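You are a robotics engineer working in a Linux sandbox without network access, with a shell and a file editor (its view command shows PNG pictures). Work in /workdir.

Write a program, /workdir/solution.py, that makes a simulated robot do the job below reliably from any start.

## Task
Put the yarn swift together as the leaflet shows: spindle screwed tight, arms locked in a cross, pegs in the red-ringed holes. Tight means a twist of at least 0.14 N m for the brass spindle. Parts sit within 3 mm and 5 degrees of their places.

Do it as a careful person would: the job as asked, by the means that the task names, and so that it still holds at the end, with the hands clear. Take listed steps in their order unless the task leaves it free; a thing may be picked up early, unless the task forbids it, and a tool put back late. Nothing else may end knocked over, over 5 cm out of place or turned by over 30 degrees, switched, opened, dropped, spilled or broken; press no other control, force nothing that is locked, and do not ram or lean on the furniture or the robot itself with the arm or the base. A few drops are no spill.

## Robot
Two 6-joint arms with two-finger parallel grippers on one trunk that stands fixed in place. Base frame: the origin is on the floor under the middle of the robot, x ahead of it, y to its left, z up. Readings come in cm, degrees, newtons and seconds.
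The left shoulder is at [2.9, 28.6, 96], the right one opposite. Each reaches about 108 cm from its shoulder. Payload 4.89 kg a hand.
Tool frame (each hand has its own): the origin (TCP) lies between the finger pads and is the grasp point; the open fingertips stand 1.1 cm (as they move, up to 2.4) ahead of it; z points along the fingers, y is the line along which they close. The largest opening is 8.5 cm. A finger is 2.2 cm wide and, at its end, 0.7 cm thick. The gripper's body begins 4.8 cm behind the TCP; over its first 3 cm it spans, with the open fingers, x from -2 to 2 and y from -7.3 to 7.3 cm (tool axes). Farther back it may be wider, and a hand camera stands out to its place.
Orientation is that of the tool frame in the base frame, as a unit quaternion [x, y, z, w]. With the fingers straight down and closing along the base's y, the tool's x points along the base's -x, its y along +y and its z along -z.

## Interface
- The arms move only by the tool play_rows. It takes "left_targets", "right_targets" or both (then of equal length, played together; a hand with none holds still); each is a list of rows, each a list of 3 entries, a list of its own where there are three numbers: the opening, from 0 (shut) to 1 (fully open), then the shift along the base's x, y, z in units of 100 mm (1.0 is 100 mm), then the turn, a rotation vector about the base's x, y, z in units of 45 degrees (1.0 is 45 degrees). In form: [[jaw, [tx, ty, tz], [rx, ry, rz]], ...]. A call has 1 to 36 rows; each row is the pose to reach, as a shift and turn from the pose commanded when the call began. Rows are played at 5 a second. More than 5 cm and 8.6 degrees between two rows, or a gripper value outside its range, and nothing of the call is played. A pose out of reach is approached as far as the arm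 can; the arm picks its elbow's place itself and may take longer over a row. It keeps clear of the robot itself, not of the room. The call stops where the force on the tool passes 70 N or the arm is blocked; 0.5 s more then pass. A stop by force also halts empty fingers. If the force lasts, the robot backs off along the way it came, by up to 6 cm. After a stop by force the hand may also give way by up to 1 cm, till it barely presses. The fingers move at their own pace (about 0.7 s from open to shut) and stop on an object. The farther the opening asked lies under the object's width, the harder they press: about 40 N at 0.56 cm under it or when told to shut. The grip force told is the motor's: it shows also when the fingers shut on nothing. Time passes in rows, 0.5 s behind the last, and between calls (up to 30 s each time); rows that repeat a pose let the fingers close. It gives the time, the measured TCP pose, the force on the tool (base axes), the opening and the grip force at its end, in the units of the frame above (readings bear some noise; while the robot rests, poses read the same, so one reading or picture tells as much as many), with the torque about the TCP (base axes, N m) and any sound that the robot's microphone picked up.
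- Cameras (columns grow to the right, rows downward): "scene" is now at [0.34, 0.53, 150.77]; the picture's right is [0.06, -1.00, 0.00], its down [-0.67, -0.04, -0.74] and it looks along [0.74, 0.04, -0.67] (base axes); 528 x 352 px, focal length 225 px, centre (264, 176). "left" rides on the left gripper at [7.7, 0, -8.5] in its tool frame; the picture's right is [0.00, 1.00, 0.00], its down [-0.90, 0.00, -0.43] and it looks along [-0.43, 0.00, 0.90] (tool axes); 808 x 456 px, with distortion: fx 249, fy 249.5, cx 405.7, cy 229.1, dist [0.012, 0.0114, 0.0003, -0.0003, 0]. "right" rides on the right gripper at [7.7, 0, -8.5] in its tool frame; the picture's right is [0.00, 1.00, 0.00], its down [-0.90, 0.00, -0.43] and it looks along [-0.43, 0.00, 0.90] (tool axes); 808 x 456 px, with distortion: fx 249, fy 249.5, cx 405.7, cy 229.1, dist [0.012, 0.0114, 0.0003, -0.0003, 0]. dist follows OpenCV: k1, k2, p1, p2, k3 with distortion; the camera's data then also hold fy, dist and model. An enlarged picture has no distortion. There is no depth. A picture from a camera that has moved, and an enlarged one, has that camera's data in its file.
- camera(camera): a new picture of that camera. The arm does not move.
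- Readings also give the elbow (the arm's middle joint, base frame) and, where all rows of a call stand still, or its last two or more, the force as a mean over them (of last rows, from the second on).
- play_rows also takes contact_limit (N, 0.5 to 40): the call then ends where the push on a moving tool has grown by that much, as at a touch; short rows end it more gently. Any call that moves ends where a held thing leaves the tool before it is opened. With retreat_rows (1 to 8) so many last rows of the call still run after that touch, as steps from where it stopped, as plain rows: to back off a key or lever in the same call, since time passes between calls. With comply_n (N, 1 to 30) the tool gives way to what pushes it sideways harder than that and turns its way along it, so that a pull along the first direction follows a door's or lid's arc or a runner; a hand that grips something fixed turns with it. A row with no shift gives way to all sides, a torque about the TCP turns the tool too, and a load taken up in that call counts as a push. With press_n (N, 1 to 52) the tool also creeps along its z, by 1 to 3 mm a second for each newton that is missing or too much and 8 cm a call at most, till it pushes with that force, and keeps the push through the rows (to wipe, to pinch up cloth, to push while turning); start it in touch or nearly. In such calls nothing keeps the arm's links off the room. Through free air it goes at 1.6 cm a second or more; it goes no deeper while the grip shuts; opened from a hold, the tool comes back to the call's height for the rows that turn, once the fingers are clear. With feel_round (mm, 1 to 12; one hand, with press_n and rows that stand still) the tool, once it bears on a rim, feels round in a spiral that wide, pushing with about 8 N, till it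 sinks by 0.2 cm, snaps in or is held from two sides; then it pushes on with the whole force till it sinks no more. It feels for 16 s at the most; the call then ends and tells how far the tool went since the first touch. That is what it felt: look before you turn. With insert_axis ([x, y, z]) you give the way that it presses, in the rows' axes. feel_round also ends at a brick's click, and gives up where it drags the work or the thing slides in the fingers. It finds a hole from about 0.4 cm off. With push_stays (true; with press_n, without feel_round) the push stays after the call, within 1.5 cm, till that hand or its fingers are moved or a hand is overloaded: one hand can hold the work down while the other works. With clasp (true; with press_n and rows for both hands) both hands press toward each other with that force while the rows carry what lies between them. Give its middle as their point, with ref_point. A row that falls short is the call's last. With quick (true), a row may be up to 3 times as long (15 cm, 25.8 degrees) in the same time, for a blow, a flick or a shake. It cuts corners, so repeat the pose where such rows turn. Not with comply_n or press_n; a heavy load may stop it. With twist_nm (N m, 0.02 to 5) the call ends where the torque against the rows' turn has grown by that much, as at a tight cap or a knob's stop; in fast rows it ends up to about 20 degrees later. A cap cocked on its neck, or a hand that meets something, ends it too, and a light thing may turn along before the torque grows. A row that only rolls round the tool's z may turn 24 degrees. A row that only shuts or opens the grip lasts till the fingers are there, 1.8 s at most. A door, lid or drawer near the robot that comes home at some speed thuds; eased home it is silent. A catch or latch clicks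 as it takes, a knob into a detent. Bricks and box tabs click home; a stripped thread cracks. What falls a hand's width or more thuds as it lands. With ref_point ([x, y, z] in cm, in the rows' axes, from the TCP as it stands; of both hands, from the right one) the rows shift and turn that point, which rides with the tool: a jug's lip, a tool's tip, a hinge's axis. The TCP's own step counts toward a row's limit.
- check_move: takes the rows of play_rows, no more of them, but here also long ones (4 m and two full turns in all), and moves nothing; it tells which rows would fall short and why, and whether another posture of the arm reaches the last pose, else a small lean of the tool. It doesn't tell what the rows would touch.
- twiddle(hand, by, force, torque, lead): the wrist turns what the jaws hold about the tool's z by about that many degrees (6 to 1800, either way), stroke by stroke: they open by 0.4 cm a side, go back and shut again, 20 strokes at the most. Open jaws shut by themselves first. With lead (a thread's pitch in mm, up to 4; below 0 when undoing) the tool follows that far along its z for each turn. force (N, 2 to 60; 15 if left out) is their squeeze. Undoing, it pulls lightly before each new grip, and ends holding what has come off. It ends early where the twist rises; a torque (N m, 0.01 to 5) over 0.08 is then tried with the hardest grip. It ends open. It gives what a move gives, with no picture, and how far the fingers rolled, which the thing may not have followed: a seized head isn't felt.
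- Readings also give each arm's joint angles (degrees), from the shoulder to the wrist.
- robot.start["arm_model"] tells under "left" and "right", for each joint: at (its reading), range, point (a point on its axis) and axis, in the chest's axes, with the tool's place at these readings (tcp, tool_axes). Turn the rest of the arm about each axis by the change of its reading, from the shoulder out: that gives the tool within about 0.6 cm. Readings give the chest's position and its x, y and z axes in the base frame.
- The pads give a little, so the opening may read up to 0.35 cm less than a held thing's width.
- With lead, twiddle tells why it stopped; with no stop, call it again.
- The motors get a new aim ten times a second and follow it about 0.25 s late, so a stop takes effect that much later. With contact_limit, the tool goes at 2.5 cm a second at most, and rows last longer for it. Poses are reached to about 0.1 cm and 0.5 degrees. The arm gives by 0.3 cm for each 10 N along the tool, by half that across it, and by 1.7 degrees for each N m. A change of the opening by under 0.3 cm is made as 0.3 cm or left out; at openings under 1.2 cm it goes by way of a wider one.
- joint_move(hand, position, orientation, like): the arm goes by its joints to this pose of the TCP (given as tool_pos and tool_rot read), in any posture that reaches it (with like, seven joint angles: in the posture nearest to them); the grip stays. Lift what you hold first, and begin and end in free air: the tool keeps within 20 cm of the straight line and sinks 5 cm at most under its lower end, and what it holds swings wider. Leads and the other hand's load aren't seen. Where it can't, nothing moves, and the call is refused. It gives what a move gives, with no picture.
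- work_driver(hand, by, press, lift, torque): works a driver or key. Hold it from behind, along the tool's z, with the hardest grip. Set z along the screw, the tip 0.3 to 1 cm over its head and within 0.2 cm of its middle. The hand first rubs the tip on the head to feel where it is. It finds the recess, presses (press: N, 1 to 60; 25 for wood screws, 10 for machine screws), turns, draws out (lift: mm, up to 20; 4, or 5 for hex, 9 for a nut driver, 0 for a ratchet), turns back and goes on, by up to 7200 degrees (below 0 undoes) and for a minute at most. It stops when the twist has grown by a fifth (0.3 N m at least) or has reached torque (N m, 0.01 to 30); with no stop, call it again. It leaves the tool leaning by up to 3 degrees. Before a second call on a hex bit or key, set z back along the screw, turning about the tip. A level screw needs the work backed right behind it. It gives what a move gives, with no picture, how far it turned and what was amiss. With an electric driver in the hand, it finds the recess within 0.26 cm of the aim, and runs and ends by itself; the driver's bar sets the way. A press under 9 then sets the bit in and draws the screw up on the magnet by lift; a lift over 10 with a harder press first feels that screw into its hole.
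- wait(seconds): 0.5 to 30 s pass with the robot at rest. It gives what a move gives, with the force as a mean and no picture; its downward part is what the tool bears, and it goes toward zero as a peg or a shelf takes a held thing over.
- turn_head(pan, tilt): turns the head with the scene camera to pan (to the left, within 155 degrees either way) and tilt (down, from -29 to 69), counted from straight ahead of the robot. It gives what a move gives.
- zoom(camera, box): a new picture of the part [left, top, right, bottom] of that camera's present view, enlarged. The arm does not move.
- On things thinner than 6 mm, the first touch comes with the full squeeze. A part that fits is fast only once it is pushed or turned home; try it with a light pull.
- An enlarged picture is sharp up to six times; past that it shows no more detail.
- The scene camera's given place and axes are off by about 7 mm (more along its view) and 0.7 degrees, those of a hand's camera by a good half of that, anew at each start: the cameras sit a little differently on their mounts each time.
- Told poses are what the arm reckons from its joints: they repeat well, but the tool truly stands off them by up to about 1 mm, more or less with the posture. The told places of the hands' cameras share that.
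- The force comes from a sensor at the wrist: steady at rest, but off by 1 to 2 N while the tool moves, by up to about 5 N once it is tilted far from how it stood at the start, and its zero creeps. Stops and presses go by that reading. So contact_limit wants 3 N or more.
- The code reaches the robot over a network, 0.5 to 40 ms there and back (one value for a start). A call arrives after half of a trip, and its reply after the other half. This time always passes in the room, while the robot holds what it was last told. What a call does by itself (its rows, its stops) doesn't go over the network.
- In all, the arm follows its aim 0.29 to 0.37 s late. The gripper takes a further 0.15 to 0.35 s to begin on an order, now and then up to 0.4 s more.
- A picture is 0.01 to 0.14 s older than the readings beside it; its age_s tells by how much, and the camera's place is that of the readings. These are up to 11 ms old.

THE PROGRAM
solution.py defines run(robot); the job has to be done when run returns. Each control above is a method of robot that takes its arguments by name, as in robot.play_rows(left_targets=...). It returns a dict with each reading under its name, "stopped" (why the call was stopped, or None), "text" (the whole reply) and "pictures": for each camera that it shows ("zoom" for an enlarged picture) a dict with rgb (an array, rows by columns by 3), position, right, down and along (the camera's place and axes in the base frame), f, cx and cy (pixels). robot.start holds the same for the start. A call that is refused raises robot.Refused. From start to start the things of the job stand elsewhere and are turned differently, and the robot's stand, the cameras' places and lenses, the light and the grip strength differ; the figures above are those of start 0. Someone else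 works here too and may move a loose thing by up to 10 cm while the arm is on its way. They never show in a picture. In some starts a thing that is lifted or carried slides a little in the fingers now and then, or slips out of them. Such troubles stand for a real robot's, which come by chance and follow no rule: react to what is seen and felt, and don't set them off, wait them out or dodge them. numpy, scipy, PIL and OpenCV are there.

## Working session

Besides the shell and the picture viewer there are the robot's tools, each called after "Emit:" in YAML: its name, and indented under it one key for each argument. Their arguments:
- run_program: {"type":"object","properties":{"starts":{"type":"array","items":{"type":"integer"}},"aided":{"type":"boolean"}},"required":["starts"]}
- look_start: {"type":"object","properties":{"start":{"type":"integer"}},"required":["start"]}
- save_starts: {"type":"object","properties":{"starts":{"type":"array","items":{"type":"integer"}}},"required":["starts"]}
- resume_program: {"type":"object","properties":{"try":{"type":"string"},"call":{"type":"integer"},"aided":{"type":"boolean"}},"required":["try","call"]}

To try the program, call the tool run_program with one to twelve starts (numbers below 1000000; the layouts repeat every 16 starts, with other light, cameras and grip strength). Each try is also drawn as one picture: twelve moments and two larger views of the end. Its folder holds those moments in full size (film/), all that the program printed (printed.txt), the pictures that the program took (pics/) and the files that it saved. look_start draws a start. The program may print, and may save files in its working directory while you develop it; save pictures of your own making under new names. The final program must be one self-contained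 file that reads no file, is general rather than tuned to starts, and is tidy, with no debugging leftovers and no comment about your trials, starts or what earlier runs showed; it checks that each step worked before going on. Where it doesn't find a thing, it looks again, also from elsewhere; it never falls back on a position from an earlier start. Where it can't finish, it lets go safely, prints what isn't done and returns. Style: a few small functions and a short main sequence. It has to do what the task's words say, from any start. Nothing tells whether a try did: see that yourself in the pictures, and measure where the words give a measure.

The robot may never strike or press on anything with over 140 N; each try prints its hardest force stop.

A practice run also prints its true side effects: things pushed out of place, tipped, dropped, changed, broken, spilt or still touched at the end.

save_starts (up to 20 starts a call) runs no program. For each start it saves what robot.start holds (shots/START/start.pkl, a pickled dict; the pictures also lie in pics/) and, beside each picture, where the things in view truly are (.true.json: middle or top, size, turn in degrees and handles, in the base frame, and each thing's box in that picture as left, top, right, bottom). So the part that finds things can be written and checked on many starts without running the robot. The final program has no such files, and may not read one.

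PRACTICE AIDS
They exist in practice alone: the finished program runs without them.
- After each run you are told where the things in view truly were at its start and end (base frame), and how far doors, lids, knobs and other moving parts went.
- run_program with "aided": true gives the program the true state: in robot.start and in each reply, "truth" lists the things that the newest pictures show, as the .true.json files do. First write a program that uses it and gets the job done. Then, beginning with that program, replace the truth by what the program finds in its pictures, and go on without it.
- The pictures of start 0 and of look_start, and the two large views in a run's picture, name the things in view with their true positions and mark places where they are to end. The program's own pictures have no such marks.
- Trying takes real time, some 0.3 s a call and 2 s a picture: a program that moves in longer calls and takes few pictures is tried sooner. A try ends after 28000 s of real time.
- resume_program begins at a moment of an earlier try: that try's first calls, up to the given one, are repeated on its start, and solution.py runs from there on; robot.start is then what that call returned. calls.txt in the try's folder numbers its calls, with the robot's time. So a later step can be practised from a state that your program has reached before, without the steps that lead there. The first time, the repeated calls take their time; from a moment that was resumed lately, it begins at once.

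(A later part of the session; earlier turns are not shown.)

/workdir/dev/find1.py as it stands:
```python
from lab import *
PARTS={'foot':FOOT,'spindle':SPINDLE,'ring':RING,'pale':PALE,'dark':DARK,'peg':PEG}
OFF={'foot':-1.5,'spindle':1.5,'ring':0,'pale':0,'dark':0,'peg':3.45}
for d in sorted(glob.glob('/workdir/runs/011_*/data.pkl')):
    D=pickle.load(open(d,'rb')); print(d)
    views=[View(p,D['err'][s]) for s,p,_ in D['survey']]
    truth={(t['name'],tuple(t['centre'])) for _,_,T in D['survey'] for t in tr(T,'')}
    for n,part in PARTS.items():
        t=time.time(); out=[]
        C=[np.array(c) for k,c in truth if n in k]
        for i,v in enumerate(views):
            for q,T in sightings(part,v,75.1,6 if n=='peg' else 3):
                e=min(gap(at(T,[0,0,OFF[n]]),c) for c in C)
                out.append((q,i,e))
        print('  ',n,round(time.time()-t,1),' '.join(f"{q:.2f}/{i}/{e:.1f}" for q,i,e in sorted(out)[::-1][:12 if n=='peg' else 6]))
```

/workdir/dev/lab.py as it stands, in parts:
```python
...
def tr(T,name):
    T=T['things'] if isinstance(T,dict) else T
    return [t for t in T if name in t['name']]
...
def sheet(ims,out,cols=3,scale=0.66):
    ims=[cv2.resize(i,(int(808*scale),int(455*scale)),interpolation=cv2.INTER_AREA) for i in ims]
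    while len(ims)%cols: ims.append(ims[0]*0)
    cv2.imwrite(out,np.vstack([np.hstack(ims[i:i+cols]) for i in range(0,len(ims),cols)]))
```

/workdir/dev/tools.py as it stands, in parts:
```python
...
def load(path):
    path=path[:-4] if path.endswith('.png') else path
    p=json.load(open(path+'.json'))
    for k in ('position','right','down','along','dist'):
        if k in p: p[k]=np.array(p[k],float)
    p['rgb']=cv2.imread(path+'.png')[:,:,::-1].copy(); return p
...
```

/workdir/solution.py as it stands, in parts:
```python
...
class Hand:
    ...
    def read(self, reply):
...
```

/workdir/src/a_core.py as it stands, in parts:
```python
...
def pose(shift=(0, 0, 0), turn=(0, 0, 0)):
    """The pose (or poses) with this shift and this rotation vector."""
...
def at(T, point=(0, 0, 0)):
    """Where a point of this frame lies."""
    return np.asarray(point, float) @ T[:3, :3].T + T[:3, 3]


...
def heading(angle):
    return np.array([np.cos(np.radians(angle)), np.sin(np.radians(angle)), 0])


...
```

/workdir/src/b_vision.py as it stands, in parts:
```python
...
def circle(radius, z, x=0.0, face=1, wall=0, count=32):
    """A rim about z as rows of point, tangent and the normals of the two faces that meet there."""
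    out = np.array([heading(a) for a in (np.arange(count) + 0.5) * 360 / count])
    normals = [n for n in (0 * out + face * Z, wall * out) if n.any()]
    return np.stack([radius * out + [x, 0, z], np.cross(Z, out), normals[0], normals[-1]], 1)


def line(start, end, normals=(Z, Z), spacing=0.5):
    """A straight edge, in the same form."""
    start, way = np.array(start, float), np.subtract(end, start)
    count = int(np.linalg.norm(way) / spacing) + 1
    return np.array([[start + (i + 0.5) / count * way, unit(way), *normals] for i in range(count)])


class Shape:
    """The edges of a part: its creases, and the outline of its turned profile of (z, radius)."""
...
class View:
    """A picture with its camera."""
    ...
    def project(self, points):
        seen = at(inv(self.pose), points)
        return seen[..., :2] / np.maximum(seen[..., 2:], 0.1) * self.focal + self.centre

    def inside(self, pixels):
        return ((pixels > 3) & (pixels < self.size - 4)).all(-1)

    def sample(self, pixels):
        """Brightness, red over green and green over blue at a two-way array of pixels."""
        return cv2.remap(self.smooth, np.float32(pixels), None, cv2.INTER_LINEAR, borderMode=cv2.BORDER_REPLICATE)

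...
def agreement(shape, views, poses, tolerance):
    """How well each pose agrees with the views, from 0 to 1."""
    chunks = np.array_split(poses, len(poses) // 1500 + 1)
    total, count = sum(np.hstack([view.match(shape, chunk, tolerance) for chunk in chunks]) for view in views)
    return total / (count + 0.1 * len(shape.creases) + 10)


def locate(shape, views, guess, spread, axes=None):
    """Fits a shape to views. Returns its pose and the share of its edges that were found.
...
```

```bash
cd /workdir; mv src/b2_parts.py src/bb_parts.py; cat > build.sh <<'EOF'
#!/bin/bash
# usage: build.sh [extra files]
cd /workdir; cat $(ls src/*.py | LC_ALL=C sort) "$@" > solution.py; python3 -c "import ast;ast.parse(open('/workdir/solution.py').read())"; wc solution.py
EOF
chmod +x build.sh; cd dev; time python3 find1.py
```

```text
/workdir/runs/011_start0/data.pkl
   foot 2.2 0.81/1/0.1 0.80/3/0.2 0.79/1/0.1 0.78/3/0.1 0.59/0/1.7 0.56/1/0.3
   spindle 3.2 0.88/3/0.0 0.86/3/0.0 0.83/2/0.1 0.62/0/53.2 0.57/1/61.4 0.56/2/28.5
   ring 1.7 0.82/3/0.1 0.82/2/0.0 0.77/1/17.5 0.73/3/0.4 0.64/2/0.2 0.64/1/7.9
   pale 4.7 0.99/1/0.1 0.99/1/0.1 0.99/2/0.2 0.98/3/0.1 0.98/3/0.1 0.96/0/0.1
   dark 4.6 0.99/2/40.2 0.94/2/0.0 0.94/2/0.0 0.91/1/0.2 0.90/3/0.1 0.89/3/0.1
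   peg 4.9 0.93/0/0.0 0.93/0/0.1 0.89/0/0.0 0.87/1/0.0 0.81/0/0.0 0.79/1/0.0 0.73/2/99.1 0.66/1/47.2 0.65/0/18.0 0.64/1/42.3 0.64/1/51.2 0.63/1/2.0
/workdir/runs/011_start11/data.pkl
   foot 2.2 0.79/3/0.1 0.77/1/0.1 0.47/0/1.3 0.46/2/22.1 0.44/3/17.4 0.43/2/73.8
   spindle 3.2 0.81/3/0.2 0.78/3/0.2 0.74/2/0.5 0.72/2/0.1 0.58/3/21.1 0.56/2/12.7
   ring 1.8 0.90/1/0.2 0.89/3/0.1 0.80/3/0.3 0.78/2/0.0 0.72/2/0.4 0.69/2/9.0
   pale 4.9 0.99/0/0.0 0.99/0/0.0 0.95/3/0.3 0.95/1/0.0 0.85/2/54.9 0.85/2/54.9
   dark 4.7 0.95/3/55.1 0.93/2/0.0 0.93/2/0.0 0.91/3/0.1 0.91/3/0.1 0.87/1/0.1
   peg 4.8 0.86/1/0.0 0.84/3/16.2 0.83/0/0.0 0.83/3/80.7 0.81/0/0.1 0.74/1/16.0 0.74/0/0.0 0.73/0/29.5 0.73/0/0.0 0.70/2/27.5 0.67/2/57.9 0.67/2/44.9
/workdir/runs/011_start2/data.pkl
   foot 2.1 0.81/1/0.2 0.81/1/0.2 0.74/3/0.0 0.58/0/1.2 0.56/1/0.3 0.46/2/67.4
   spindle 3.1 0.85/3/0.3 0.79/0/41.4 0.68/2/27.1 0.52/0/85.3 0.50/1/55.3 0.50/1/55.0
   ring 1.8 0.91/3/0.0 0.82/3/0.3 0.79/2/0.1 0.71/2/0.3 0.66/2/8.8 0.65/3/8.3
   pale 4.9 1.00/0/0.1 1.00/0/0.1 0.99/1/0.0 0.99/1/0.0 0.98/3/0.1 0.86/2/45.0
   dark 4.7 1.00/3/44.9 0.94/2/0.1 0.94/2/0.1 0.94/3/0.1 0.94/3/0.1 0.91/1/0.1
   peg 5.0 0.90/0/0.1 0.89/0/0.1 0.87/0/0.1 0.87/3/56.4 0.85/0/0.1 0.81/1/0.1 0.74/3/36.6 0.69/2/37.4 0.68/1/33.7 0.66/3/33.7 0.66/3/19.2 0.63/2/58.0
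/workdir/runs/011_start7/data.pkl
   foot 2.2 0.87/3/0.2 0.85/3/0.2 0.79/1/0.1 0.79/1/0.1 0.78/1/0.1 0.76/3/0.2
   spindle 3.2 0.90/3/0.0 0.81/1/0.1 0.71/2/1.1 0.67/2/17.4 0.63/3/46.2 0.63/1/45.1
   ring 1.8 0.94/3/0.1 0.85/3/0.2 0.81/2/0.1 0.77/2/0.3 0.69/3/8.4 0.65/2/8.9
   pale 5.2 0.92/1/0.1 0.91/0/0.1 0.91/0/0.1 0.86/2/60.1 0.85/2/60.1 0.83/3/60.1
   dark 4.8 0.94/1/0.1 0.93/3/0.1 0.93/3/0.1 0.92/2/0.1 0.92/2/0.1 0.82/1/60.2
   peg 4.8 0.92/0/0.0 0.81/0/0.1 0.81/1/42.9 0.76/0/0.0 0.75/2/49.3 0.69/3/50.8 0.68/0/32.9 0.68/1/56.7 0.67/1/56.4 0.64/2/37.1 0.62/3/37.0 0.59/3/32.3
real	1m27.362s
user	1m25.822s
sys	0m0.457s
```

View /workdir/start0/pics/000_scene.png

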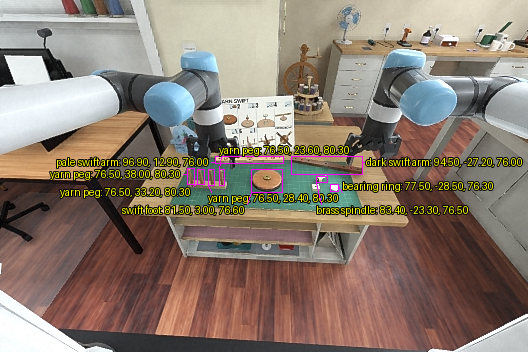

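```bash
cd /workdir/dev; cat > sv.py <<'EOF'
from lab import *
ims=[]
for d in sorted(glob.glob('/workdir/runs/011_*/data.pkl'))[1:3]:
    D=pickle.load(open(d,'rb'))
    ims+=[p['rgb'][:,:,::-1].copy() for s,p,_ in D['survey']]
sheet(ims,'/workdir/v/sv.png',cols=2,scale=0.9)
EOF
python3 sv.py
```

```text
(no output)
```

View /workdir/v/sv.png

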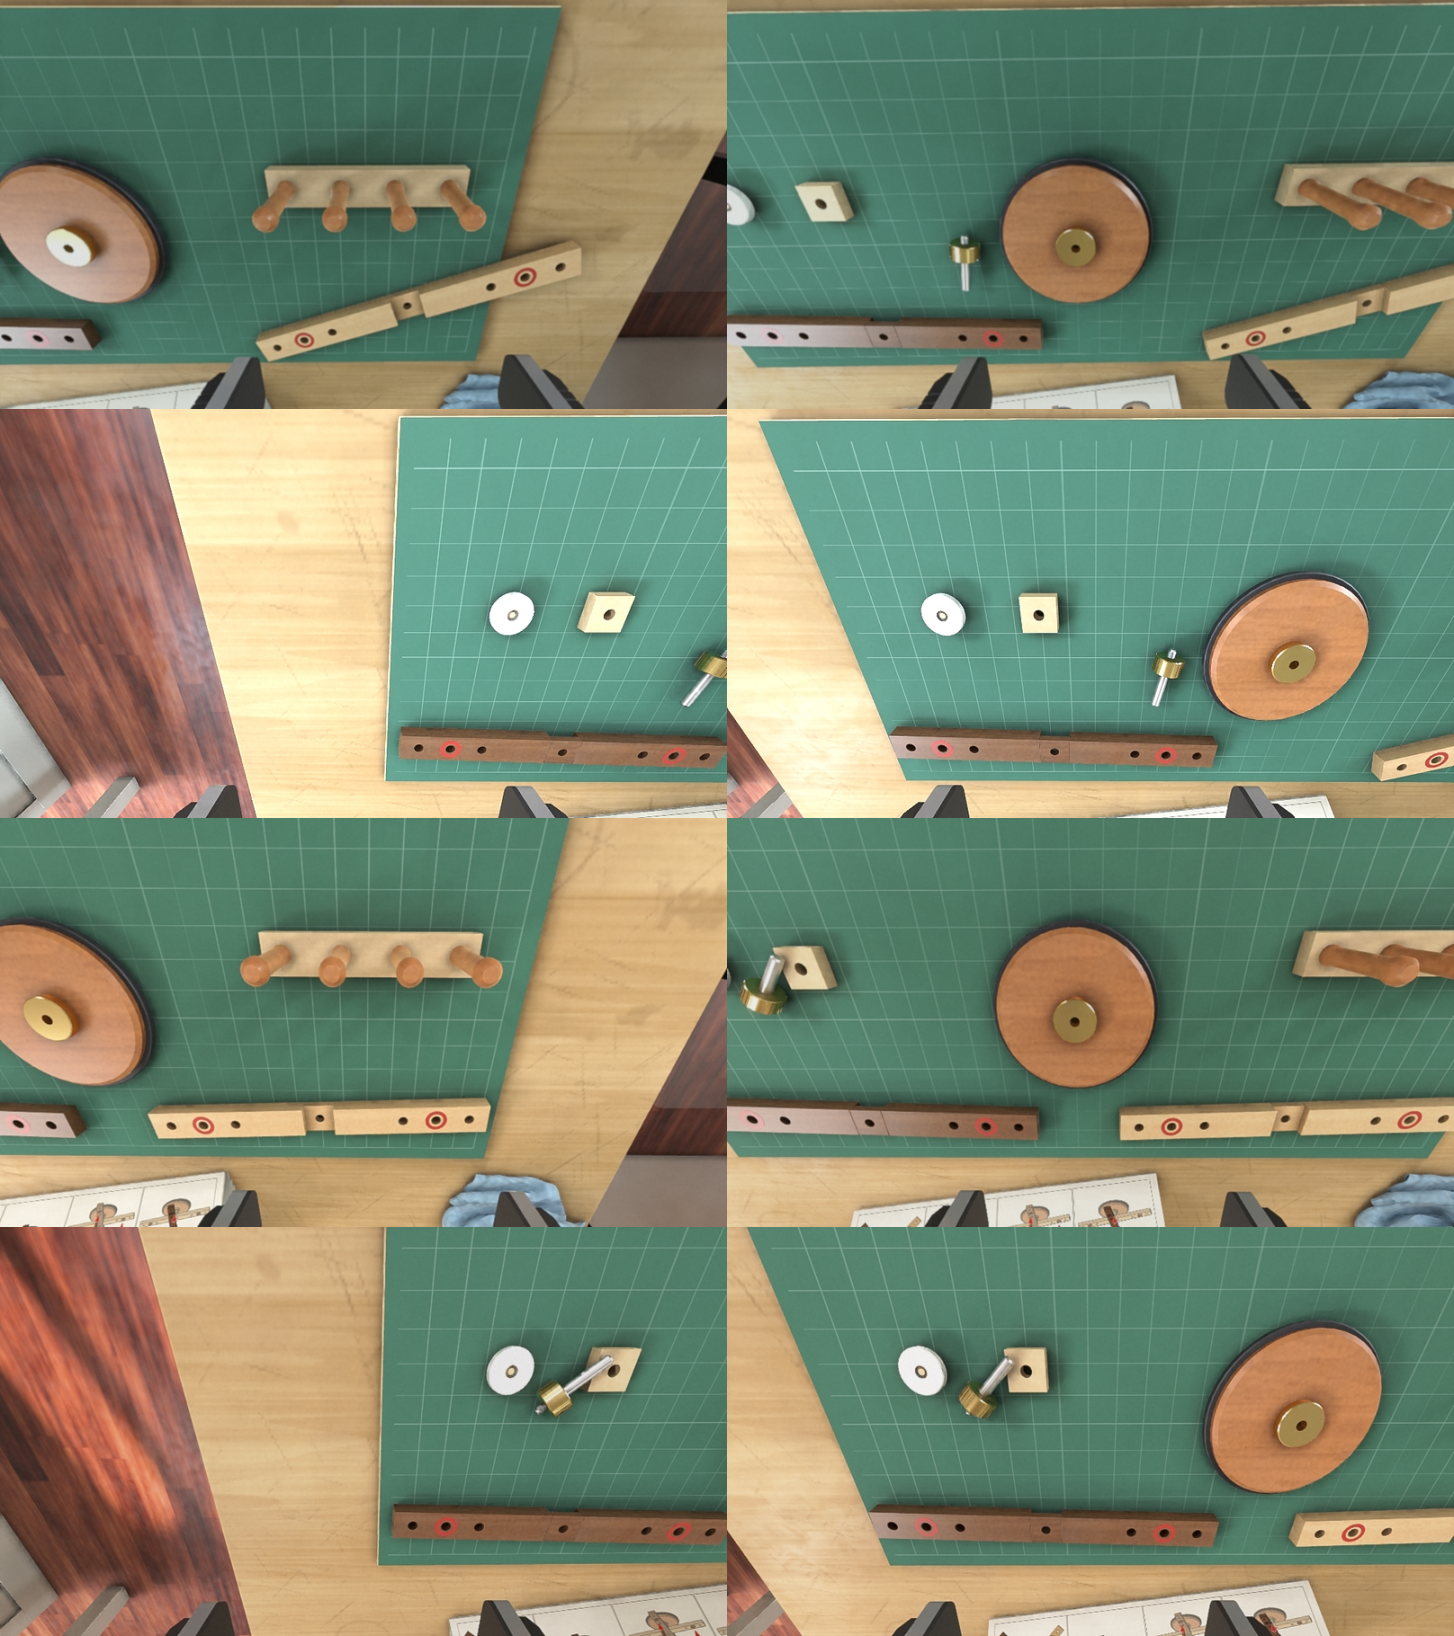

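```bash
cd /workdir/dev; for f in t2.py t3.py t4.py t7.py; do echo "#### $f"; cat $f; done; ls ../runs; cat ../runs/005*/printed.txt | cut -c1-400 | head -60
```

```text
#### t2.py
def frame(z,x):
    z=unit(z); x=unit(np.asarray(x,float)-z*(z@x)); return np.c_[x,np.cross(z,x),z]
def snap(robot,cam,P=None,w=135):
    pic=robot.camera(camera=cam)['pictures'][cam]
    if P is not None: zoomat(robot,cam,pic,P,w)
    return pic
def show(robot,name):
    r=robot.camera(camera='scene'); print([(t['name'],t['centre'],t['tilt'],t['yaw']) for t in truth(r,name)])
    return r
def run(robot):
    L,R=Arm(robot,'left'),Arm(robot,'right')
    u=np.array([np.cos(np.radians(-58)),np.sin(np.radians(-58)),0])
    K=np.array([83.4,-23.3,76.5])-1.5*u
    Rg=frame(-UP,-u)
    R.go(K+[0,0,8],Rg,jaw=0.55)
    R.go(K+[0,0,1.15],step=1.5,contact_limit=8)
    R.go(jaw=0.0,hold=3)
    R.go(K+[0,0,8],step=2)
    snap(robot,'right',R.p-UP*1.15,200)
    H=np.array([70,-8,88.]); u=unit([0,1,1]); zg=unit([0,1,-1])
    R.go(H-1.15*zg,frame(zg,-u),step=3,turn=6)
    Rt=frame(-u,[-1,0,0])
    L.go(H+u*10,Rt,jaw=0.35)
    snap(robot,'left',H+u*2,200); snap(robot,'right',H+u*1,200)
    L.go(H+u*3.9,step=1.5,contact_limit=8)
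    snap(robot,'left',H+u*2,200); snap(robot,'right',H+u*1,200)
    r=L.go(jaw=0,hold=3); print(r['right_force'],r['right_ft_torque'])
    snap(robot,'scene',H,88)
    R.go(jaw=0.55,hold=3)
    R.go(R.cp-zg*8)
    snap(robot,'left',H,200); snap(robot,'right',H+u*1,135)
    F=np.array([81.5,3,78.1])
    L.go(F+UP*(3.9+1.6+2),down(0),step=3,turn=6)
    R.go(F+[-3,-10,5],frame([0.3,1,-0.7],UP*-1)@np.diag([-1,-1,1.]))
    snap(robot,'left',F+UP*1,200); snap(robot,'right',F+UP*2,200)
    L.go(F+UP*(3.9+0.8),step=0.3,contact_limit=4)
    snap(robot,'right',F+UP*2,135)
    r=L.go(hold=5,press_n=8,feel_round=4); print(r['text'])
    snap(robot,'right',F+UP*2,135); show(robot,'spindle')
    r=L.read(robot.twiddle(hand='left',by=360,lead=1.25,force=15,torque=0.05)); print(r['text'])
    snap(robot,'right',F+UP*2,135); show(robot,'spindle')
#### t3.py
def run(robot):
    r=robot.wait(seconds=0.5); robot.start=r
    L,R=Arm(robot,'left'),Arm(robot,'right'); R.jaw=0.55
    F=np.array([81.5,3,78.1])
    R.go(F+[-3,-11,2],frame([0.3,1,-0.25],UP))
    L.go(jaw=0.45,hold=2)
    L.go(F+UP*3.3,down(0),step=1,contact_limit=5)
    snap(robot,'right',F+UP*1,135)
    for i in range(6):
        r=L.read(robot.twiddle(hand='left',by=540,lead=1.25,force=20,torque=0.2)); brief(r); L.sync()
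        snap(robot,'right',F+UP*1,135); show(robot,'s')
        if r['stopped']: break
#### t4.py
def run(robot):
    r=robot.wait(seconds=0.5); robot.start=r
    L,R=Arm(robot,'left'),Arm(robot,'right'); R.jaw=0.55; L.jaw=0.5
    F=np.array([81.5,3,0])
    R.go(R.p+[0,-8,10]); L.go(L.p+UP*8); L.go([72,25,98])
    # ring
    R.go([77.5,-28.5,86],down(0),jaw=0.65)
    snap(robot,'right',[77.5,-28.5,76.7])
    R.go([77.5,-28.5,78.1],step=1.5)
    R.go(jaw=0,hold=3); snap(robot,'right',[77.5,-28.5,76.7],160)
    R.go([77.5,-28.5,88],step=2)
    R.go(F+UP*87); snap(robot,'right',R.p-UP*1.4,160)
    R.go(F+UP*86.0); snap(robot,'right',R.p-UP*1.4,160)
    r=R.go(F+UP*81.7,step=0.4,contact_limit=4); snap(robot,'right',R.p-UP*1.4,160)
    if r['stopped'] and R.p[2]>83:
        r=R.go(hold=5,press_n=8,feel_round=4); brief(r)
        r=R.go(F*0+[*R.p[:2],81.7],step=0.4,contact_limit=4)
    R.go(jaw=0.6,hold=3); R.go(R.cp+UP*7); snap(robot,'right',F+UP*81,160); show(robot,'ring','right')
    R.go([70,-25,95])
    # pale arm
    C=np.array([96.9,12.9,76.9]); d=np.array([np.cos(np.radians(-85)),np.sin(np.radians(-85)),0])
    G=C-7*d
    Rg=frame(-UP,d); Rg=rv(Rg[:,1]*np.radians(0))@Rg
    for tilt in (0,10,20,30): print(tilt, ik('left',G,rv(Rg[:,1]*np.radians(tilt))@Rg), ik('left',G,rv(Rg[:,1]*np.radians(-tilt))@Rg))
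    for tilt in (0,10,20,30): print(tilt, ik('left',C-12*d,rv(Rg[:,1]*np.radians(tilt))@Rg))
#### t7.py
def dirv(a): return np.array([np.cos(np.radians(a)),np.sin(np.radians(a)),0])
def run(robot):
    r=robot.wait(seconds=0.5); robot.start=r
    L,R=Arm(robot,'left'),Arm(robot,'right'); R.jaw=0.6; L.jaw=0.0
    F=np.array([81.5,3.03,0])
    H=F+12.5*dirv(80)
    L.go(H+UP*(82.3+9.2+1.0),down(90)); snap(robot,'left',H+UP*84,135)
    R.go([72,8,88],frame([1,0.6,-1],UP*1.0)); snap(robot,'right',H+UP*86,135)
    r=L.go(H+UP*(82.3+9.2-2.0),step=0.3,contact_limit=3); snap(robot,'right',H+UP*84,135); show(robot,'','right')
    r=L.go(hold=6,press_n=3); brief(r);  snap(robot,'right',H+UP*84,135); show(robot,'','right')
    r=L.go(hold=6,press_n=8); brief(r);  snap(robot,'right',H+UP*84,135); show(robot,'','right')
    L.go(L.p+UP*0.3); show(robot,'','right')
    R.go([62,-15,98],down(0))
    z=L.cp[2]
    rows=[[0.0,((12.5*(dirv(80+a)-dirv(80)))/10).tolist(),[0,0,0]] for a in np.linspace(0,60,21)[1:]]
    r=L.play(rows); brief(r); L.sync(); show(robot,'','left')
    L.go(jaw=0.45,hold=3); L.go(L.cp+UP*6); show(robot,'','left'); robot.wait(seconds=10); show(robot,'','left')
    snap(robot,'left',F+12.5*dirv(140)+UP*85,200)
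002_start1
003_start0
004_start0
005_start0
006_start0
007_start0
008_start0
009_start0
010_start0
011_start0
011_start11
011_start2
011_start7
right t 2.5 p [ 82.58 -22.02  84.51] err [-0.03  0.01  0.01] rot err [ 0.01  0.26 -0.15] F [-0.1 -0.5 -0.1] T [ 0.09 -0.03  0.02] w 4.71 g 0.1 stop None
right t 5.9 p [ 82.66 -22.05  77.69] err [ 0.05 -0.02  0.04] rot err [0. 0. 0.] F [-1.  -1.   0.7] T [ 0.15 -0.16  0.04] w 4.71 g 0.1 stop None
right t 7.7 p [ 82.67 -22.05  77.65] err [ 0.06 -0.02  0.  ] rot err [0. 0. 0.] F [-0.7 -0.5  0.7] T [ 0.08 -0.14  0.03] w 2.77 g 39.5 stop None
right t 9.1 p [ 82.64 -22.07  84.52] err [ 0.03 -0.04  0.02] rot err [0. 0. 0.] F [-0.2  0.5 -1.4] T [-0.05 -0.02 -0.02] w 2.77 g 39.4 stop None
right t 15.0 p [69.95 -8.8  88.76] err [-0.05  0.01 -0.05] rot err [ 0.15 -0.07 -0.03] F [ 0.  -3.2 -0.5] T [0.17 0.02 0.03] w 2.77 g 39.9 stop None
left t 17.1 p [69.99 -0.89 95.08] err [-0.01  0.04  0.01] rot err [ 0.44  0.17 -0.19] F [ 0.1 -1.5  1.4] T [ 0.34 -0.02  0.02] w 3.0 g 0.1 stop None
left t 20.2 p [70.02 -5.23 90.74] err [ 0.02  0.01 -0.02] rot err [-0.03  0.17 -0.19] F [ 0.2 -1.9  2. ] T [ 0.45  0.   -0.03] w 3.0 g 0.0 stop None
left t 22.3 p [70.02 -5.24 90.74] err [ 0.02  0.   -0.02] rot err [-0.03  0.17 -0.19] F [ 0.4 -2.3  2.1] T [ 0.39  0.01 -0.03] w 0.87 g 40.0 stop None
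[-1.6, -2.1, -0.7] [0.1, -0.16, -0.15]
right t 24.4 p [69.97 -8.8  88.81] err [-0.03  0.01 -0.  ] rot err [ 0.26  0.03 -0.07] F [-1.4 -2.6  0.4] T [ 0.13 -0.15 -0.14] w 4.64 g 0.1 stop None
right t 25.6 p [ 70.01 -14.51  94.49] err [ 0.01 -0.04  0.02] rot err [ 0.15 -0.01 -0.18] F [-1.4 -2.3  0.3] T [ 0.11 -0.12 -0.14] w 4.64 g 0.2 stop None
left t 27.9 p [81.53  2.98 85.58] err [ 0.03 -0.02 -0.02] rot err [ 0.    0.11 -0.11] F [-0.2 -0.1 -0.1] T [ 0.01 -0.01  0.01] w 0.87 g 39.4 stop None
right t 33.4 p [78.49 -7.01 83.09] err [-0.01 -0.01 -0.01] rot err [ 0.04 -0.08  0.07] F [-2.  -3.6  1.2] T [ 0.01 -0.1  -0.05] w 4.64 g 0.1 stop None
left t 35.8 p [81.53  2.99 83.56] err [ 0.03 -0.01  0.76] rot err [-0.11  0.   -0.11] F [ 0.8 -0.8  0.4] T [ 0.02 -0.03  0.02] w 0.87 g 40.1 stop stopped in row 9 (left hand): the force on the tool changed by as much as was asked; the commanded pose now lies on the row's line, as far along as the tool got
left t 40.7 p [81.5   2.99 83.55] err [-0.03  0.   -0.01] rot err [-0.12 -0.46  0.12] F [ 1.5 -1.   1.2] T [ 0.02 -0.02  0.02] w 0.87 g 40.1 stop stopped in row 6 (left hand): it sank and bears again, or is held from two sides; the commanded pose is now the measured one
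t: 40.7
left_tool_pos: [81.5, 2.99, 83.55]
left_tool_rot: [0.0, 1.0, -0.002, 0.004]
left_force: [1.5, -1.0, 1.2]
left_mean force: [-1.71, -0.02, 8.25]
left_ft_torque: [0.02, -0.02, 0.02]
left_gripper_width: 0.87
left_grasp_force: 40.1
left_joint angles: [18.3, 58.0, 0.0, 48.1, 106.7, 90.0, 18.2]
left_elbow: [40.01, 30.0, 118.5]
right_tool_pos: [78.51, -6.99, 83.08]
right_tool_rot: [0.707, 0.527, 0.378, -0.281]
right_force: [-1.8, -3.9, 0.3]
right_mean force: [-1.72, -3.7, 0.35]
right_ft_torque: [0.14, -0.11, -0.03]
right_gripper_width: 4.64
right_grasp_force: 0.0
right_joint angles: [2.0, 51.5, 0.0, 89.0, 166.0, 38.1, 121.2]
right_elbow: [39.2, -40.09, 122.49]
left joints allow a turn about the tool's z of: [190.0, -150.0]
the left tool went since the first touch: [-0.02, 0.0, 0.0]
chest position: [0.0, -0.0, 96.0]
chest axes: [[1.0, 0.0, 0.0], [0.0, 1.0, 0.0], [0.0, 0.0, 1.0]]
head pan, tilt: [3.4, 42.1]
stopped in row 6 (left hand): it sank and bears again, or is held from two sides; the commanded pose is now the measured one
[('brass spindle', [81.5, 3.0, 81.2], 0, -91.0)]
t: 72.3
left_tool_pos: [81.47, 3.0, 83.39]
left_tool_rot: [0.0, 1.0, -0.001, 0.01]
left_force: [0.1, -0.2, 0.0]
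left_mean force: [0.05, -0.22, -0.02]
left_ft_torque: [0.03, 0.0, 0.03]
left_gripper_width: 1.48
left_grasp_force: 0.1
left_joint angles: [18.3, 57.7, 0.0, 49.0, 107.8, 90.2, 18.3]
left_elbow: [39.89, 30.0, 118.69]
right_tool_pos: [78.52, -7.0, 83.08]
right_tool_rot: [0.708, 0.527, 0.378, -0.281]
right_force: [-1.6, -4.0, 0.5]
right_mean force: [-1.7, -3.79, 0.46]
right_ft_torque: [0.12, -0.09, 0.0]
right_gripper_width: 4.64
right_grasp_force: 0.1
right_joint angles: [2.0, 51.5, 0.0, 89.0, 166.0, 38.1, 121.2]
right_elbow: [39.2, -40.09, 122.49]
```

```bash
cd /workdir/dev; cat > lay.py <<'EOF'
import json,glob,numpy as np
L={}
for s in range(16):
    th={}
    for f in glob.glob(f'/workdir/shots/{s}/**/*.true.json',recursive=True):
        T=json.load(open(f)); T=T['things'] if isinstance(T,dict) else T
        for t in T: th[(t['name'],tuple(t.get('centre',t.get('top'))))]=t
    L[s]=list(th.values())
if __name__=='__main__':
    print(L[0][0]); print({t['name'] for s in L for t in L[s]})
    for s in L:
        print(s,' | '.join(f"{t['name'].split()[0] if 'arm' in t['name'] else t['name'].split()[-1]} {t['centre'][0]:.0f},{t['centre'][1]:.0f}"+(f" y{t.get('turn',t.get('yaw_deg',t.get('turn_deg')))}" if 'arm' in t['name'] else '') for t in sorted(L[s],key=lambda t:t['name']) if 'peg' not in t['name']))
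EOF
python3 lay.py
```

```text
{'name': 'bearing ring', 'centre': [77.5, -28.5, 76.3], 'size': [3.6, 3.6, 0.8], 'yaw': -90.0, 'tilt': 0, 'foot_top_z': [75.9, 76.7], 'box': [156, 283, 181, 300]}
{'bearing ring', 'dark swift arm', 'yarn swift project board', 'yarn peg', 'pale swift arm', 'brass spindle', 'swift foot'}
0 ring 78,-28 | spindle 83,-23 | dark 94,-27 yNone | pale 97,13 yNone | foot 82,3
1 ring 78,-38 | spindle 74,-19 | dark 90,-34 yNone | pale 93,16 yNone | foot 82,-7
2 ring 78,-24 | spindle 79,-18 | dark 93,-14 yNone | pale 93,30 yNone | foot 82,8 | board 82,8
3 ring 78,-34 | spindle 81,-17 | dark 91,-30 yNone | pale 97,29 yNone
4 ring 78,-24 | spindle 82,-15 | dark 93,-14 yNone | pale 90,40 yNone | foot 82,8 | board 82,8
5 ring 78,-28 | spindle 85,-25 | dark 93,-20 yNone | pale 90,31 yNone
6 ring 78,-34 | spindle 72,-28 | dark 93,-24 yNone | pale 86,34 yNone
7 ring 78,-24 | spindle 75,-6 | dark 94,-19 yNone | pale 85,40 yNone
8 ring 78,-34 | spindle 86,-28 | dark 93,-24 yNone | pale 82,34 yNone | foot 82,-2 | board 82,-2
9 ring 82,-34 | spindle 78,-25 | dark 98,-24 yNone | pale 95,30 yNone | foot 86,-2 | board 86,-2
10 ring 78,-24 | spindle 86,-15 | dark 93,-14 yNone | pale 94,38 yNone
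11 ring 82,-24 | spindle 89,-3 | dark 98,-14 yNone | pale 95,40 yNone
12 ring 78,-18 | spindle 80,2 | dark 93,-10 yNone | pale 95,44 yNone | foot 82,13 | board 82,13
13 ring 78,-18 | spindle 87,-8 | dark 93,-10 yNone | pale 89,42 yNone | foot 82,13
14 ring 78,-28 | spindle 79,-8 | dark 93,-20 yNone | pale 83,30 yNone | foot 82,3 | board 82,3
15 ring 78,-28 | spindle 74,-22 | dark 87,-27 yNone | pale 90,34 yNone | foot 82,3 | board 82,3
```

```bash
cd /workdir/dev; cat > lay2.py <<'EOF'
from lay import L
import numpy as np, cv2
ims=[]
for s in L:
    im=np.full((300,520,3),255,np.uint8)
    def px(p): return (int(260-p[1]*4.2),int(290-(p[0]-55)*4.2))
    d={}
    for t in L[s]: d.setdefault(t['name'],[]).append(t)
    r=d['bearing ring'][0]['centre']; f=np.array(r[:2])+[4,31.5]
    cv2.circle(im,px(f),30,(0,100,200),1); cv2.circle(im,px(f),76,(200,200,200),1); cv2.circle(im,px(r),8,(0,0,0),1); cv2.rectangle(im,px(f+[-5.7,-25.2]),px(f+[-2.3,-21.8]),(0,150,150),1)
    for k in range(4): cv2.circle(im,px(f+[-5,20.6+4.8*k]),4,(0,0,255),-1)
    for n,c in (('pale swift arm',(0,200,200)),('dark swift arm',(0,50,100))):
        t=d[n][0]; u=np.array([np.cos(np.radians(t['yaw'])),np.sin(np.radians(t['yaw']))]); C=np.array(t['centre'][:2])
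        cv2.line(im,px(C-17*u),px(C+17*u),c,13)
    cv2.circle(im,px(d['brass spindle'][0]['centre']),8,(0,200,0),-1)
    for b in ((6,42),(6,-42)): cv2.circle(im,px(b),int(92.6*4.2),(255,150,150),1)
    cv2.putText(im,f"{s} foot {f}",(5,290),0,0.5,(0,0,0))
    ims.append(im); print(s,f,[(d[n][0]['centre'],d[n][0]['yaw'],d[n][0]['size']) for n in ('pale swift arm','dark swift arm')], d.get('yarn swift project board',[0])[0])
cv2.imwrite('/workdir/v/lay.png',np.vstack([np.hstack(ims[i:i+4]) for i in range(0,16,4)]))
EOF
python3 lay2.py | cut -c1-330
```

```text
0 [81.5  3. ] [([96.9, 12.9, 76.0], -85.0, [36.0, 3.2, 1.8]), ([94.5, -27.2, 76.0], 77.0, [36.0, 3.2, 1.8])] 0
1 [81.5 -7. ] [([92.7, 15.5, 76.0], -88.0, [36.0, 3.2, 1.8]), ([89.9, -34.4, 76.0], 90.0, [36.0, 3.2, 1.8])] 0
2 [81.5  8. ] [([92.7, 30.5, 76.0], -88.0, [36.0, 3.2, 1.8]), ([92.7, -14.5, 76.0], -92.0, [36.0, 3.2, 1.8])] {'name': 'yarn swift project board', 'centre': [81.5, 8.0, 75.4], 'size': [84.0, 35.0, 2.9], 'yaw': -90.0, 'tilt': 0, 'foot_top_z': [74.0, 76.9], 'box': [-42, 135, 469, 326]}
3 [81.5 -2. ] [([97.4, 28.6, 76.0], -173.0, [36.0, 3.2, 1.8]), ([91.1, -29.5, 76.0], 78.0, [36.0, 3.2, 1.8])] 0
4 [81.5  8. ] [([90.5, 40.4, 76.0], 112.0, [36.0, 3.2, 1.8]), ([92.7, -14.5, 76.0], -92.0, [36.0, 3.2, 1.8])] {'name': 'yarn swift project board', 'centre': [81.5, 8.0, 75.4], 'size': [84.0, 35.0, 2.9], 'yaw': -90.0, 'tilt': 0, 'foot_top_z': [74.0, 76.9], 'box': [-24, 214, 486, 366]}
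5 [81.5  3. ] [([90.4, 30.9, 76.0], 101.0, [36.0, 3.2, 1.8]), ([92.7, -19.5, 76.0], -92.0, [36.0, 3.2, 1.8])] 0
6 [81.5 -2. ] [([86.2, 33.5, 76.0], 94.0, [36.0, 3.2, 1.8]), ([92.7, -24.5, 76.0], -92.0, [36.0, 3.2, 1.8])] 0
7 [81.5  8. ] [([85.2, 40.2, 76.0], 82.0, [36.0, 3.2, 1.8]), ([93.7, -19.3, 76.0], 95.0, [36.0, 3.2, 1.8])] 0
8 [81.5 -2. ] [([82.5, 34.4, 76.0], -86.0, [36.0, 3.2, 1.8]), ([92.7, -24.5, 76.0], -92.0, [36.0, 3.2, 1.8])] {'name': 'yarn swift project board', 'centre': [81.5, -2.0, 75.4], 'size': [84.0, 35.0, 2.9], 'yaw': -90.0, 'tilt': 0, 'foot_top_z': [74.0, 76.9], 'box': [-47, 191, 568, 381]}
9 [86.5 -2. ] [([94.7, 29.8, 76.0], -112.0, [36.0, 3.2, 1.8]), ([97.7, -24.5, 76.0], -92.0, [36.0, 3.2, 1.8])] {'name': 'yarn swift project board', 'centre': [86.5, -2.0, 75.4], 'size': [84.0, 35.0, 2.9], 'yaw': -90.0, 'tilt': 0, 'foot_top_z': [74.0, 76.9], 'box': [-43, 171, 448, 339]}
10 [81.5  8. ] [([94.1, 37.5, 76.0], -99.0, [36.0, 3.2, 1.8]), ([92.7, -14.5, 76.0], -92.0, [36.0, 3.2, 1.8])] 0
11 [86.5  8. ] [([94.6, 40.3, 76.0], -71.0, [36.0, 3.2, 1.8]), ([97.7, -14.5, 76.0], -92.0, [36.0, 3.2, 1.8])] 0
12 [81.5 13. ] [([94.6, 44.3, 76.0], -90.0, [36.0, 3.2, 1.8]), ([92.7, -9.5, 76.0], -92.0, [36.0, 3.2, 1.8])] {'name': 'yarn swift project board', 'centre': [81.5, 13.0, 75.4], 'size': [84.0, 35.0, 2.9], 'yaw': -90.0, 'tilt': 0, 'foot_top_z': [74.0, 76.9], 'box': [-46, 190, 499, 368]}
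13 [81.5 13. ] [([89.3, 42.4, 76.0], -86.0, [36.0, 3.2, 1.8]), ([92.7, -9.5, 76.0], -92.0, [36.0, 3.2, 1.8])] 0
14 [81.5  3. ] [([83.3, 30.2, 76.0], 88.0, [36.0, 3.2, 1.8]), ([92.7, -19.5, 76.0], -92.0, [36.0, 3.2, 1.8])] {'name': 'yarn swift project board', 'centre': [81.5, 3.0, 75.4], 'size': [84.0, 35.0, 2.9], 'yaw': -90.0, 'tilt': 0, 'foot_top_z': [74.0, 76.9], 'box': [-48, 204, 503, 390]}
15 [81.5  3. ] [([90.3, 34.1, 76.0], -64.0, [36.0, 3.2, 1.8]), ([87.4, -26.6, 76.0], -87.0, [36.0, 3.2, 1.8])] {'name': 'yarn swift project board', 'centre': [81.5, 3.0, 75.4], 'size': [84.0, 35.0, 2.9], 'yaw': -90.0, 'tilt': 0, 'foot_top_z': [74.0, 76.9], 'box': [-43, 134, 553, 334]}
```

View /workdir/v/lay.png

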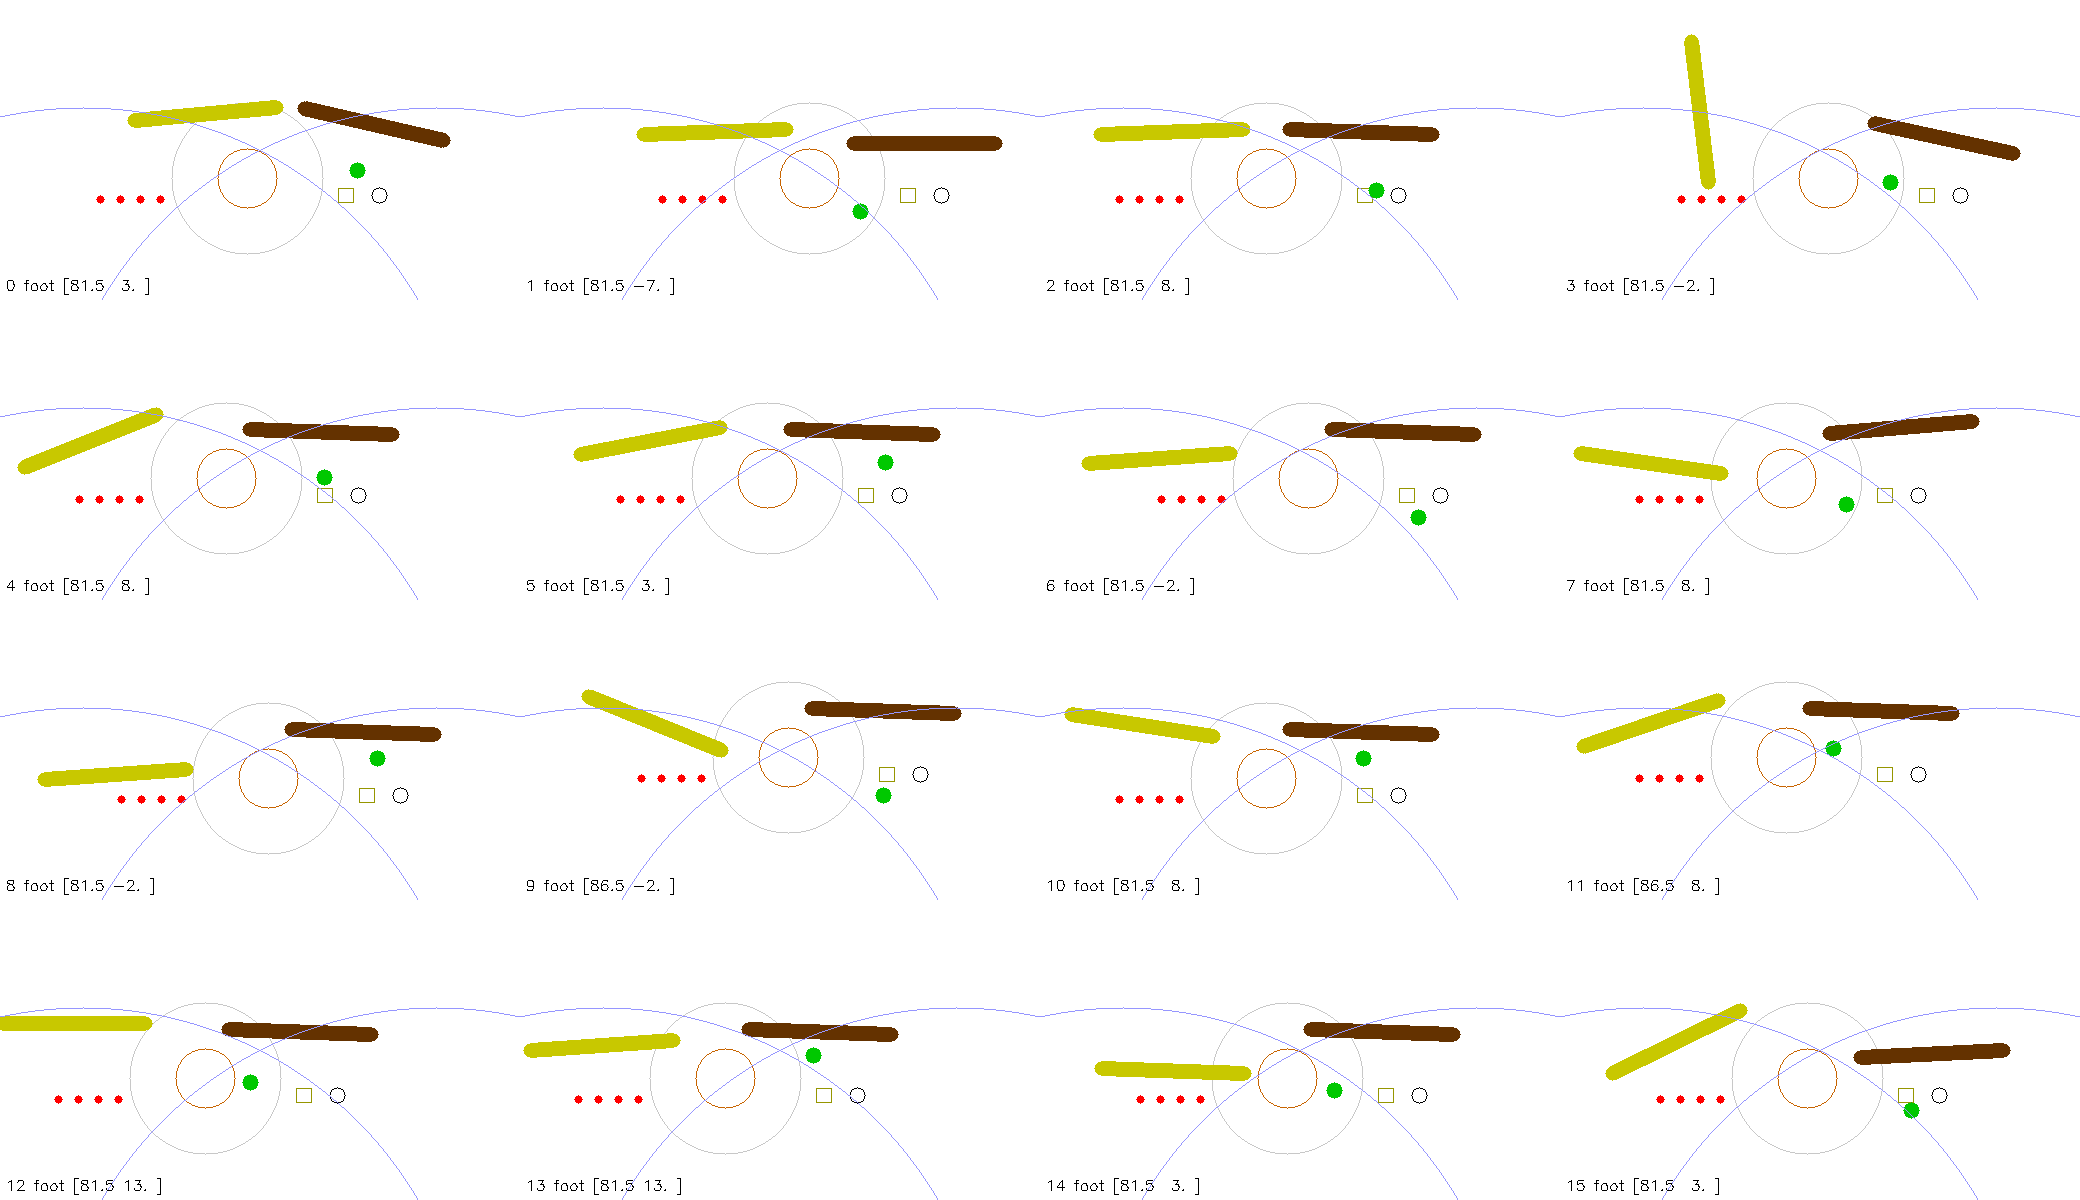

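```bash
cd /workdir/dev; cat > blk.py <<'EOF'
from lab import *
def square(h,z): 
    c=[(h,h,z),(-h,h,z),(-h,-h,z),(h,-h,z)]
    return [line(c[i],c[i-1],spacing=0.25) for i in range(4)]
for d in sorted(glob.glob('/workdir/runs/011_*/data.pkl')):
    D=pickle.load(open(d,'rb')); views=[View(p,D['err'][s]) for s,p,_ in D['survey']]
    g=pose(D['foot']+[-4,-23.5,-1.2]); out=[]
    for h in (1.4,1.5,1.6,1.7):
        sh=Shape(square(h,0)+[circle(0.43,0,count=16)])
        T,q=locate(sh,views[2:],g,[.6,.6,.6,0,0,3]); out.append((h,round(q,2),np.round(at(T)-D['foot'],2).tolist(),round(agreement(sh,views[2:],T[None],0.08)[0],2)))
    print(out)
    # colours
    for i,v in enumerate(views):
        s=''
        for n,off in (('ring',[1.1,0,0.4]),('foot',[4,0,0.5]),('peg',[0,0,5]),('pale',None),('dark',None),('spindle',[0,0,0])):
            for t in tr(D['survey'][i][2],n)[:1]:
                c=np.array(t['centre']); 
                if off is None: 
                    u=heading(t['yaw']); P=np.array([c+u*k+0.9*Z for k in (-5,5,-11,11,-14.5,14.5)]); R=np.array([c+u*k+0.9*Z+0.95*heading(a) for k in (-12.5,12.5) for a in range(0,360,60)])
                    px=v.project(R); ok=v.inside(px)
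                    if ok.any(): s+=f" red{np.round(np.median(v.sample(px[ok][None])[0],0),2)}"
                else: P=(c+off)[None]
                px=v.project(P); ok=v.inside(px)
                if ok.any(): s+=f" {n}{np.round(np.median(v.sample(px[ok][None])[0],0),2)}"
        print('   ',i,'mat',np.round(np.median(v.colour[100:300,300:500].reshape(-1,3),0),2),s)
EOF
python3 blk.py
```

```text
[(1.4, 0.47, [-3.85, -23.06, -1.09], np.float64(0.3)), (1.5, 0.57, [-3.92, -23.06, -1.37], np.float64(0.53)), (1.6, 0.91, [-3.99, -23.02, -1.54], np.float64(0.79)), (1.7, 0.93, [-4.01, -23.04, -1.59], np.float64(0.75))]
    0 mat [ 4.71 -0.54  0.14]  foot[5.16 0.31 0.12] peg[4.95 0.48 0.35] red[4.97 0.73 0.1 ] pale[5.32 0.2  0.23]
    1 mat [ 4.82 -0.49  0.14]  foot[5.04 0.49 0.34] red[4.89 1.01 0.17] pale[5.41 0.22 0.26] red[5.13 0.66 0.  ] dark[5.16 0.23 0.07] spindle[5.27 0.14 0.34]
    2 mat [ 4.9  -0.52  0.15]  ring[ 5.63  0.   -0.  ] red[4.99 0.74 0.24] pale[5.34 0.27 0.27] red[4.84 1.09 0.11] dark[4.82 0.43 0.25] spindle[ 5.49  0.02 -0.  ]
    3 mat [ 5.08 -0.59  0.13]  ring[ 5.63 -0.   -0.  ] foot[5.24 0.47 0.37] red[5.14 0.76 0.2 ] pale[5.52 0.1  0.25] red[5.22 0.68 0.02] dark[5.17 0.25 0.1 ] spindle[ 5.62 -0.    0.05]
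[(1.4, 0.49, [-3.92, -23.04, -1.19], np.float64(0.33)), (1.5, 0.79, [-4.03, -22.98, -1.41], np.float64(0.56)), (1.6, 0.9, [-3.97, -22.92, -1.6], np.float64(0.74)), (1.7, 0.81, [-4.02, -22.88, -1.7], np.float64(0.68))]
    0 mat [ 4.69 -0.54  0.16]  foot[5.29 0.19 0.09] peg[4.93 0.44 0.39] red[4.81 0.77 0.23] pale[5.25 0.17 0.28] red[ 5.34  0.22 -0.03] dark[5.33 0.04 0.  ]
    1 mat [ 4.71 -0.5   0.16]  ring[ 5.51 -0.03  0.01] foot[4.98 0.42 0.37] red[4.9  0.64 0.26] pale[5.27 0.16 0.29] red[5.14 0.51 0.03] dark[5.12 0.15 0.08] spindle[5.15 0.04 0.17]
    2 mat [5.45 0.13 0.28]  ring[5.63 0.   0.  ] red[4.99 1.03 0.11] dark[4.98 0.38 0.26] spindle[ 5.31 -0.09  0.01]
    3 mat [ 5.01 -0.6   0.13]  ring[ 5.63 -0.   -0.  ] foot[5.2  0.45 0.38] red[5.22 0.47 0.22] pale[5.42 0.23 0.25] red[5.09 0.85 0.05] dark[5.01 0.34 0.22] spindle[ 5.52 -0.01  0.02]
[(1.4, 0.55, [-3.82, -23.16, -1.17], np.float64(0.29)), (1.5, 0.58, [-3.89, -23.11, -1.39], np.float64(0.45)), (1.6, 0.78, [-3.96, -23.06, -1.58], np.float64(0.7)), (1.7, 0.88, [-3.97, -23.01, -1.75], np.float64(0.69))]
    0 mat [ 4.82 -0.48  0.2 ]  foot[5.29 0.35 0.19] peg[5.07 0.51 0.42] red[4.94 0.9  0.22] pale[5.39 0.23 0.31] red[5.39 0.33 0.04] dark[5.38 0.16 0.07]
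    1 mat [4.9  0.49 0.39]  foot[4.99 0.5  0.4 ] red[4.87 0.92 0.24] pale[5.34 0.21 0.31] red[5.11 0.63 0.08] dark[5.16 0.24 0.13] spindle[5.5  0.02 0.02]
    2 mat [5.21 0.22 0.32]  ring[ 5.54  0.01 -0.  ] red[4.8  1.12 0.14] dark[4.79 0.44 0.29] spindle[5.49 0.02 0.01]
    3 mat [ 4.84 -0.53  0.18]  ring[5.57 0.01 0.01] foot[5.07 0.51 0.4 ] red[4.88 0.95 0.24] pale[5.36 0.23 0.31] red[4.93 0.95 0.11] dark[4.83 0.42 0.27] spindle[5.35 0.05 0.05]
[(1.4, 0.49, [-3.97, -23.11, -1.18], np.float64(0.32)), (1.5, 0.76, [-4.06, -23.05, -1.42], np.float64(0.58)), (1.6, 0.9, [-4.11, -23.0, -1.59], np.float64(0.74)), (1.7, 0.96, [-4.1, -22.96, -1.71], np.float64(0.74))]
    0 mat [4.89 0.   0.32]  foot[5.13 0.38 0.25] peg[4.91 0.54 0.44] red[4.79 1.03 0.26] pale[5.2  0.25 0.34]
    1 mat [4.96 0.42 0.33]  foot[5.08 0.47 0.38] red[4.95 0.95 0.27] pale[5.47 0.16 0.33] red[5.17 0.87 0.12] dark[5.28 0.3  0.18] spindle[ 5.58 -0.06  0.  ]
    2 mat [5.17 0.29 0.43]  ring[ 5.54 -0.01  0.06] red[4.71 1.27 0.25] dark[4.73 0.53 0.42]
    3 mat [ 4.71 -0.48  0.27]  ring[ 5.59 -0.01  0.06] foot[4.77 0.58 0.45] red[4.89 1.06 0.18] dark[4.84 0.49 0.36] spindle[ 4.98 -0.01  0.07]
```

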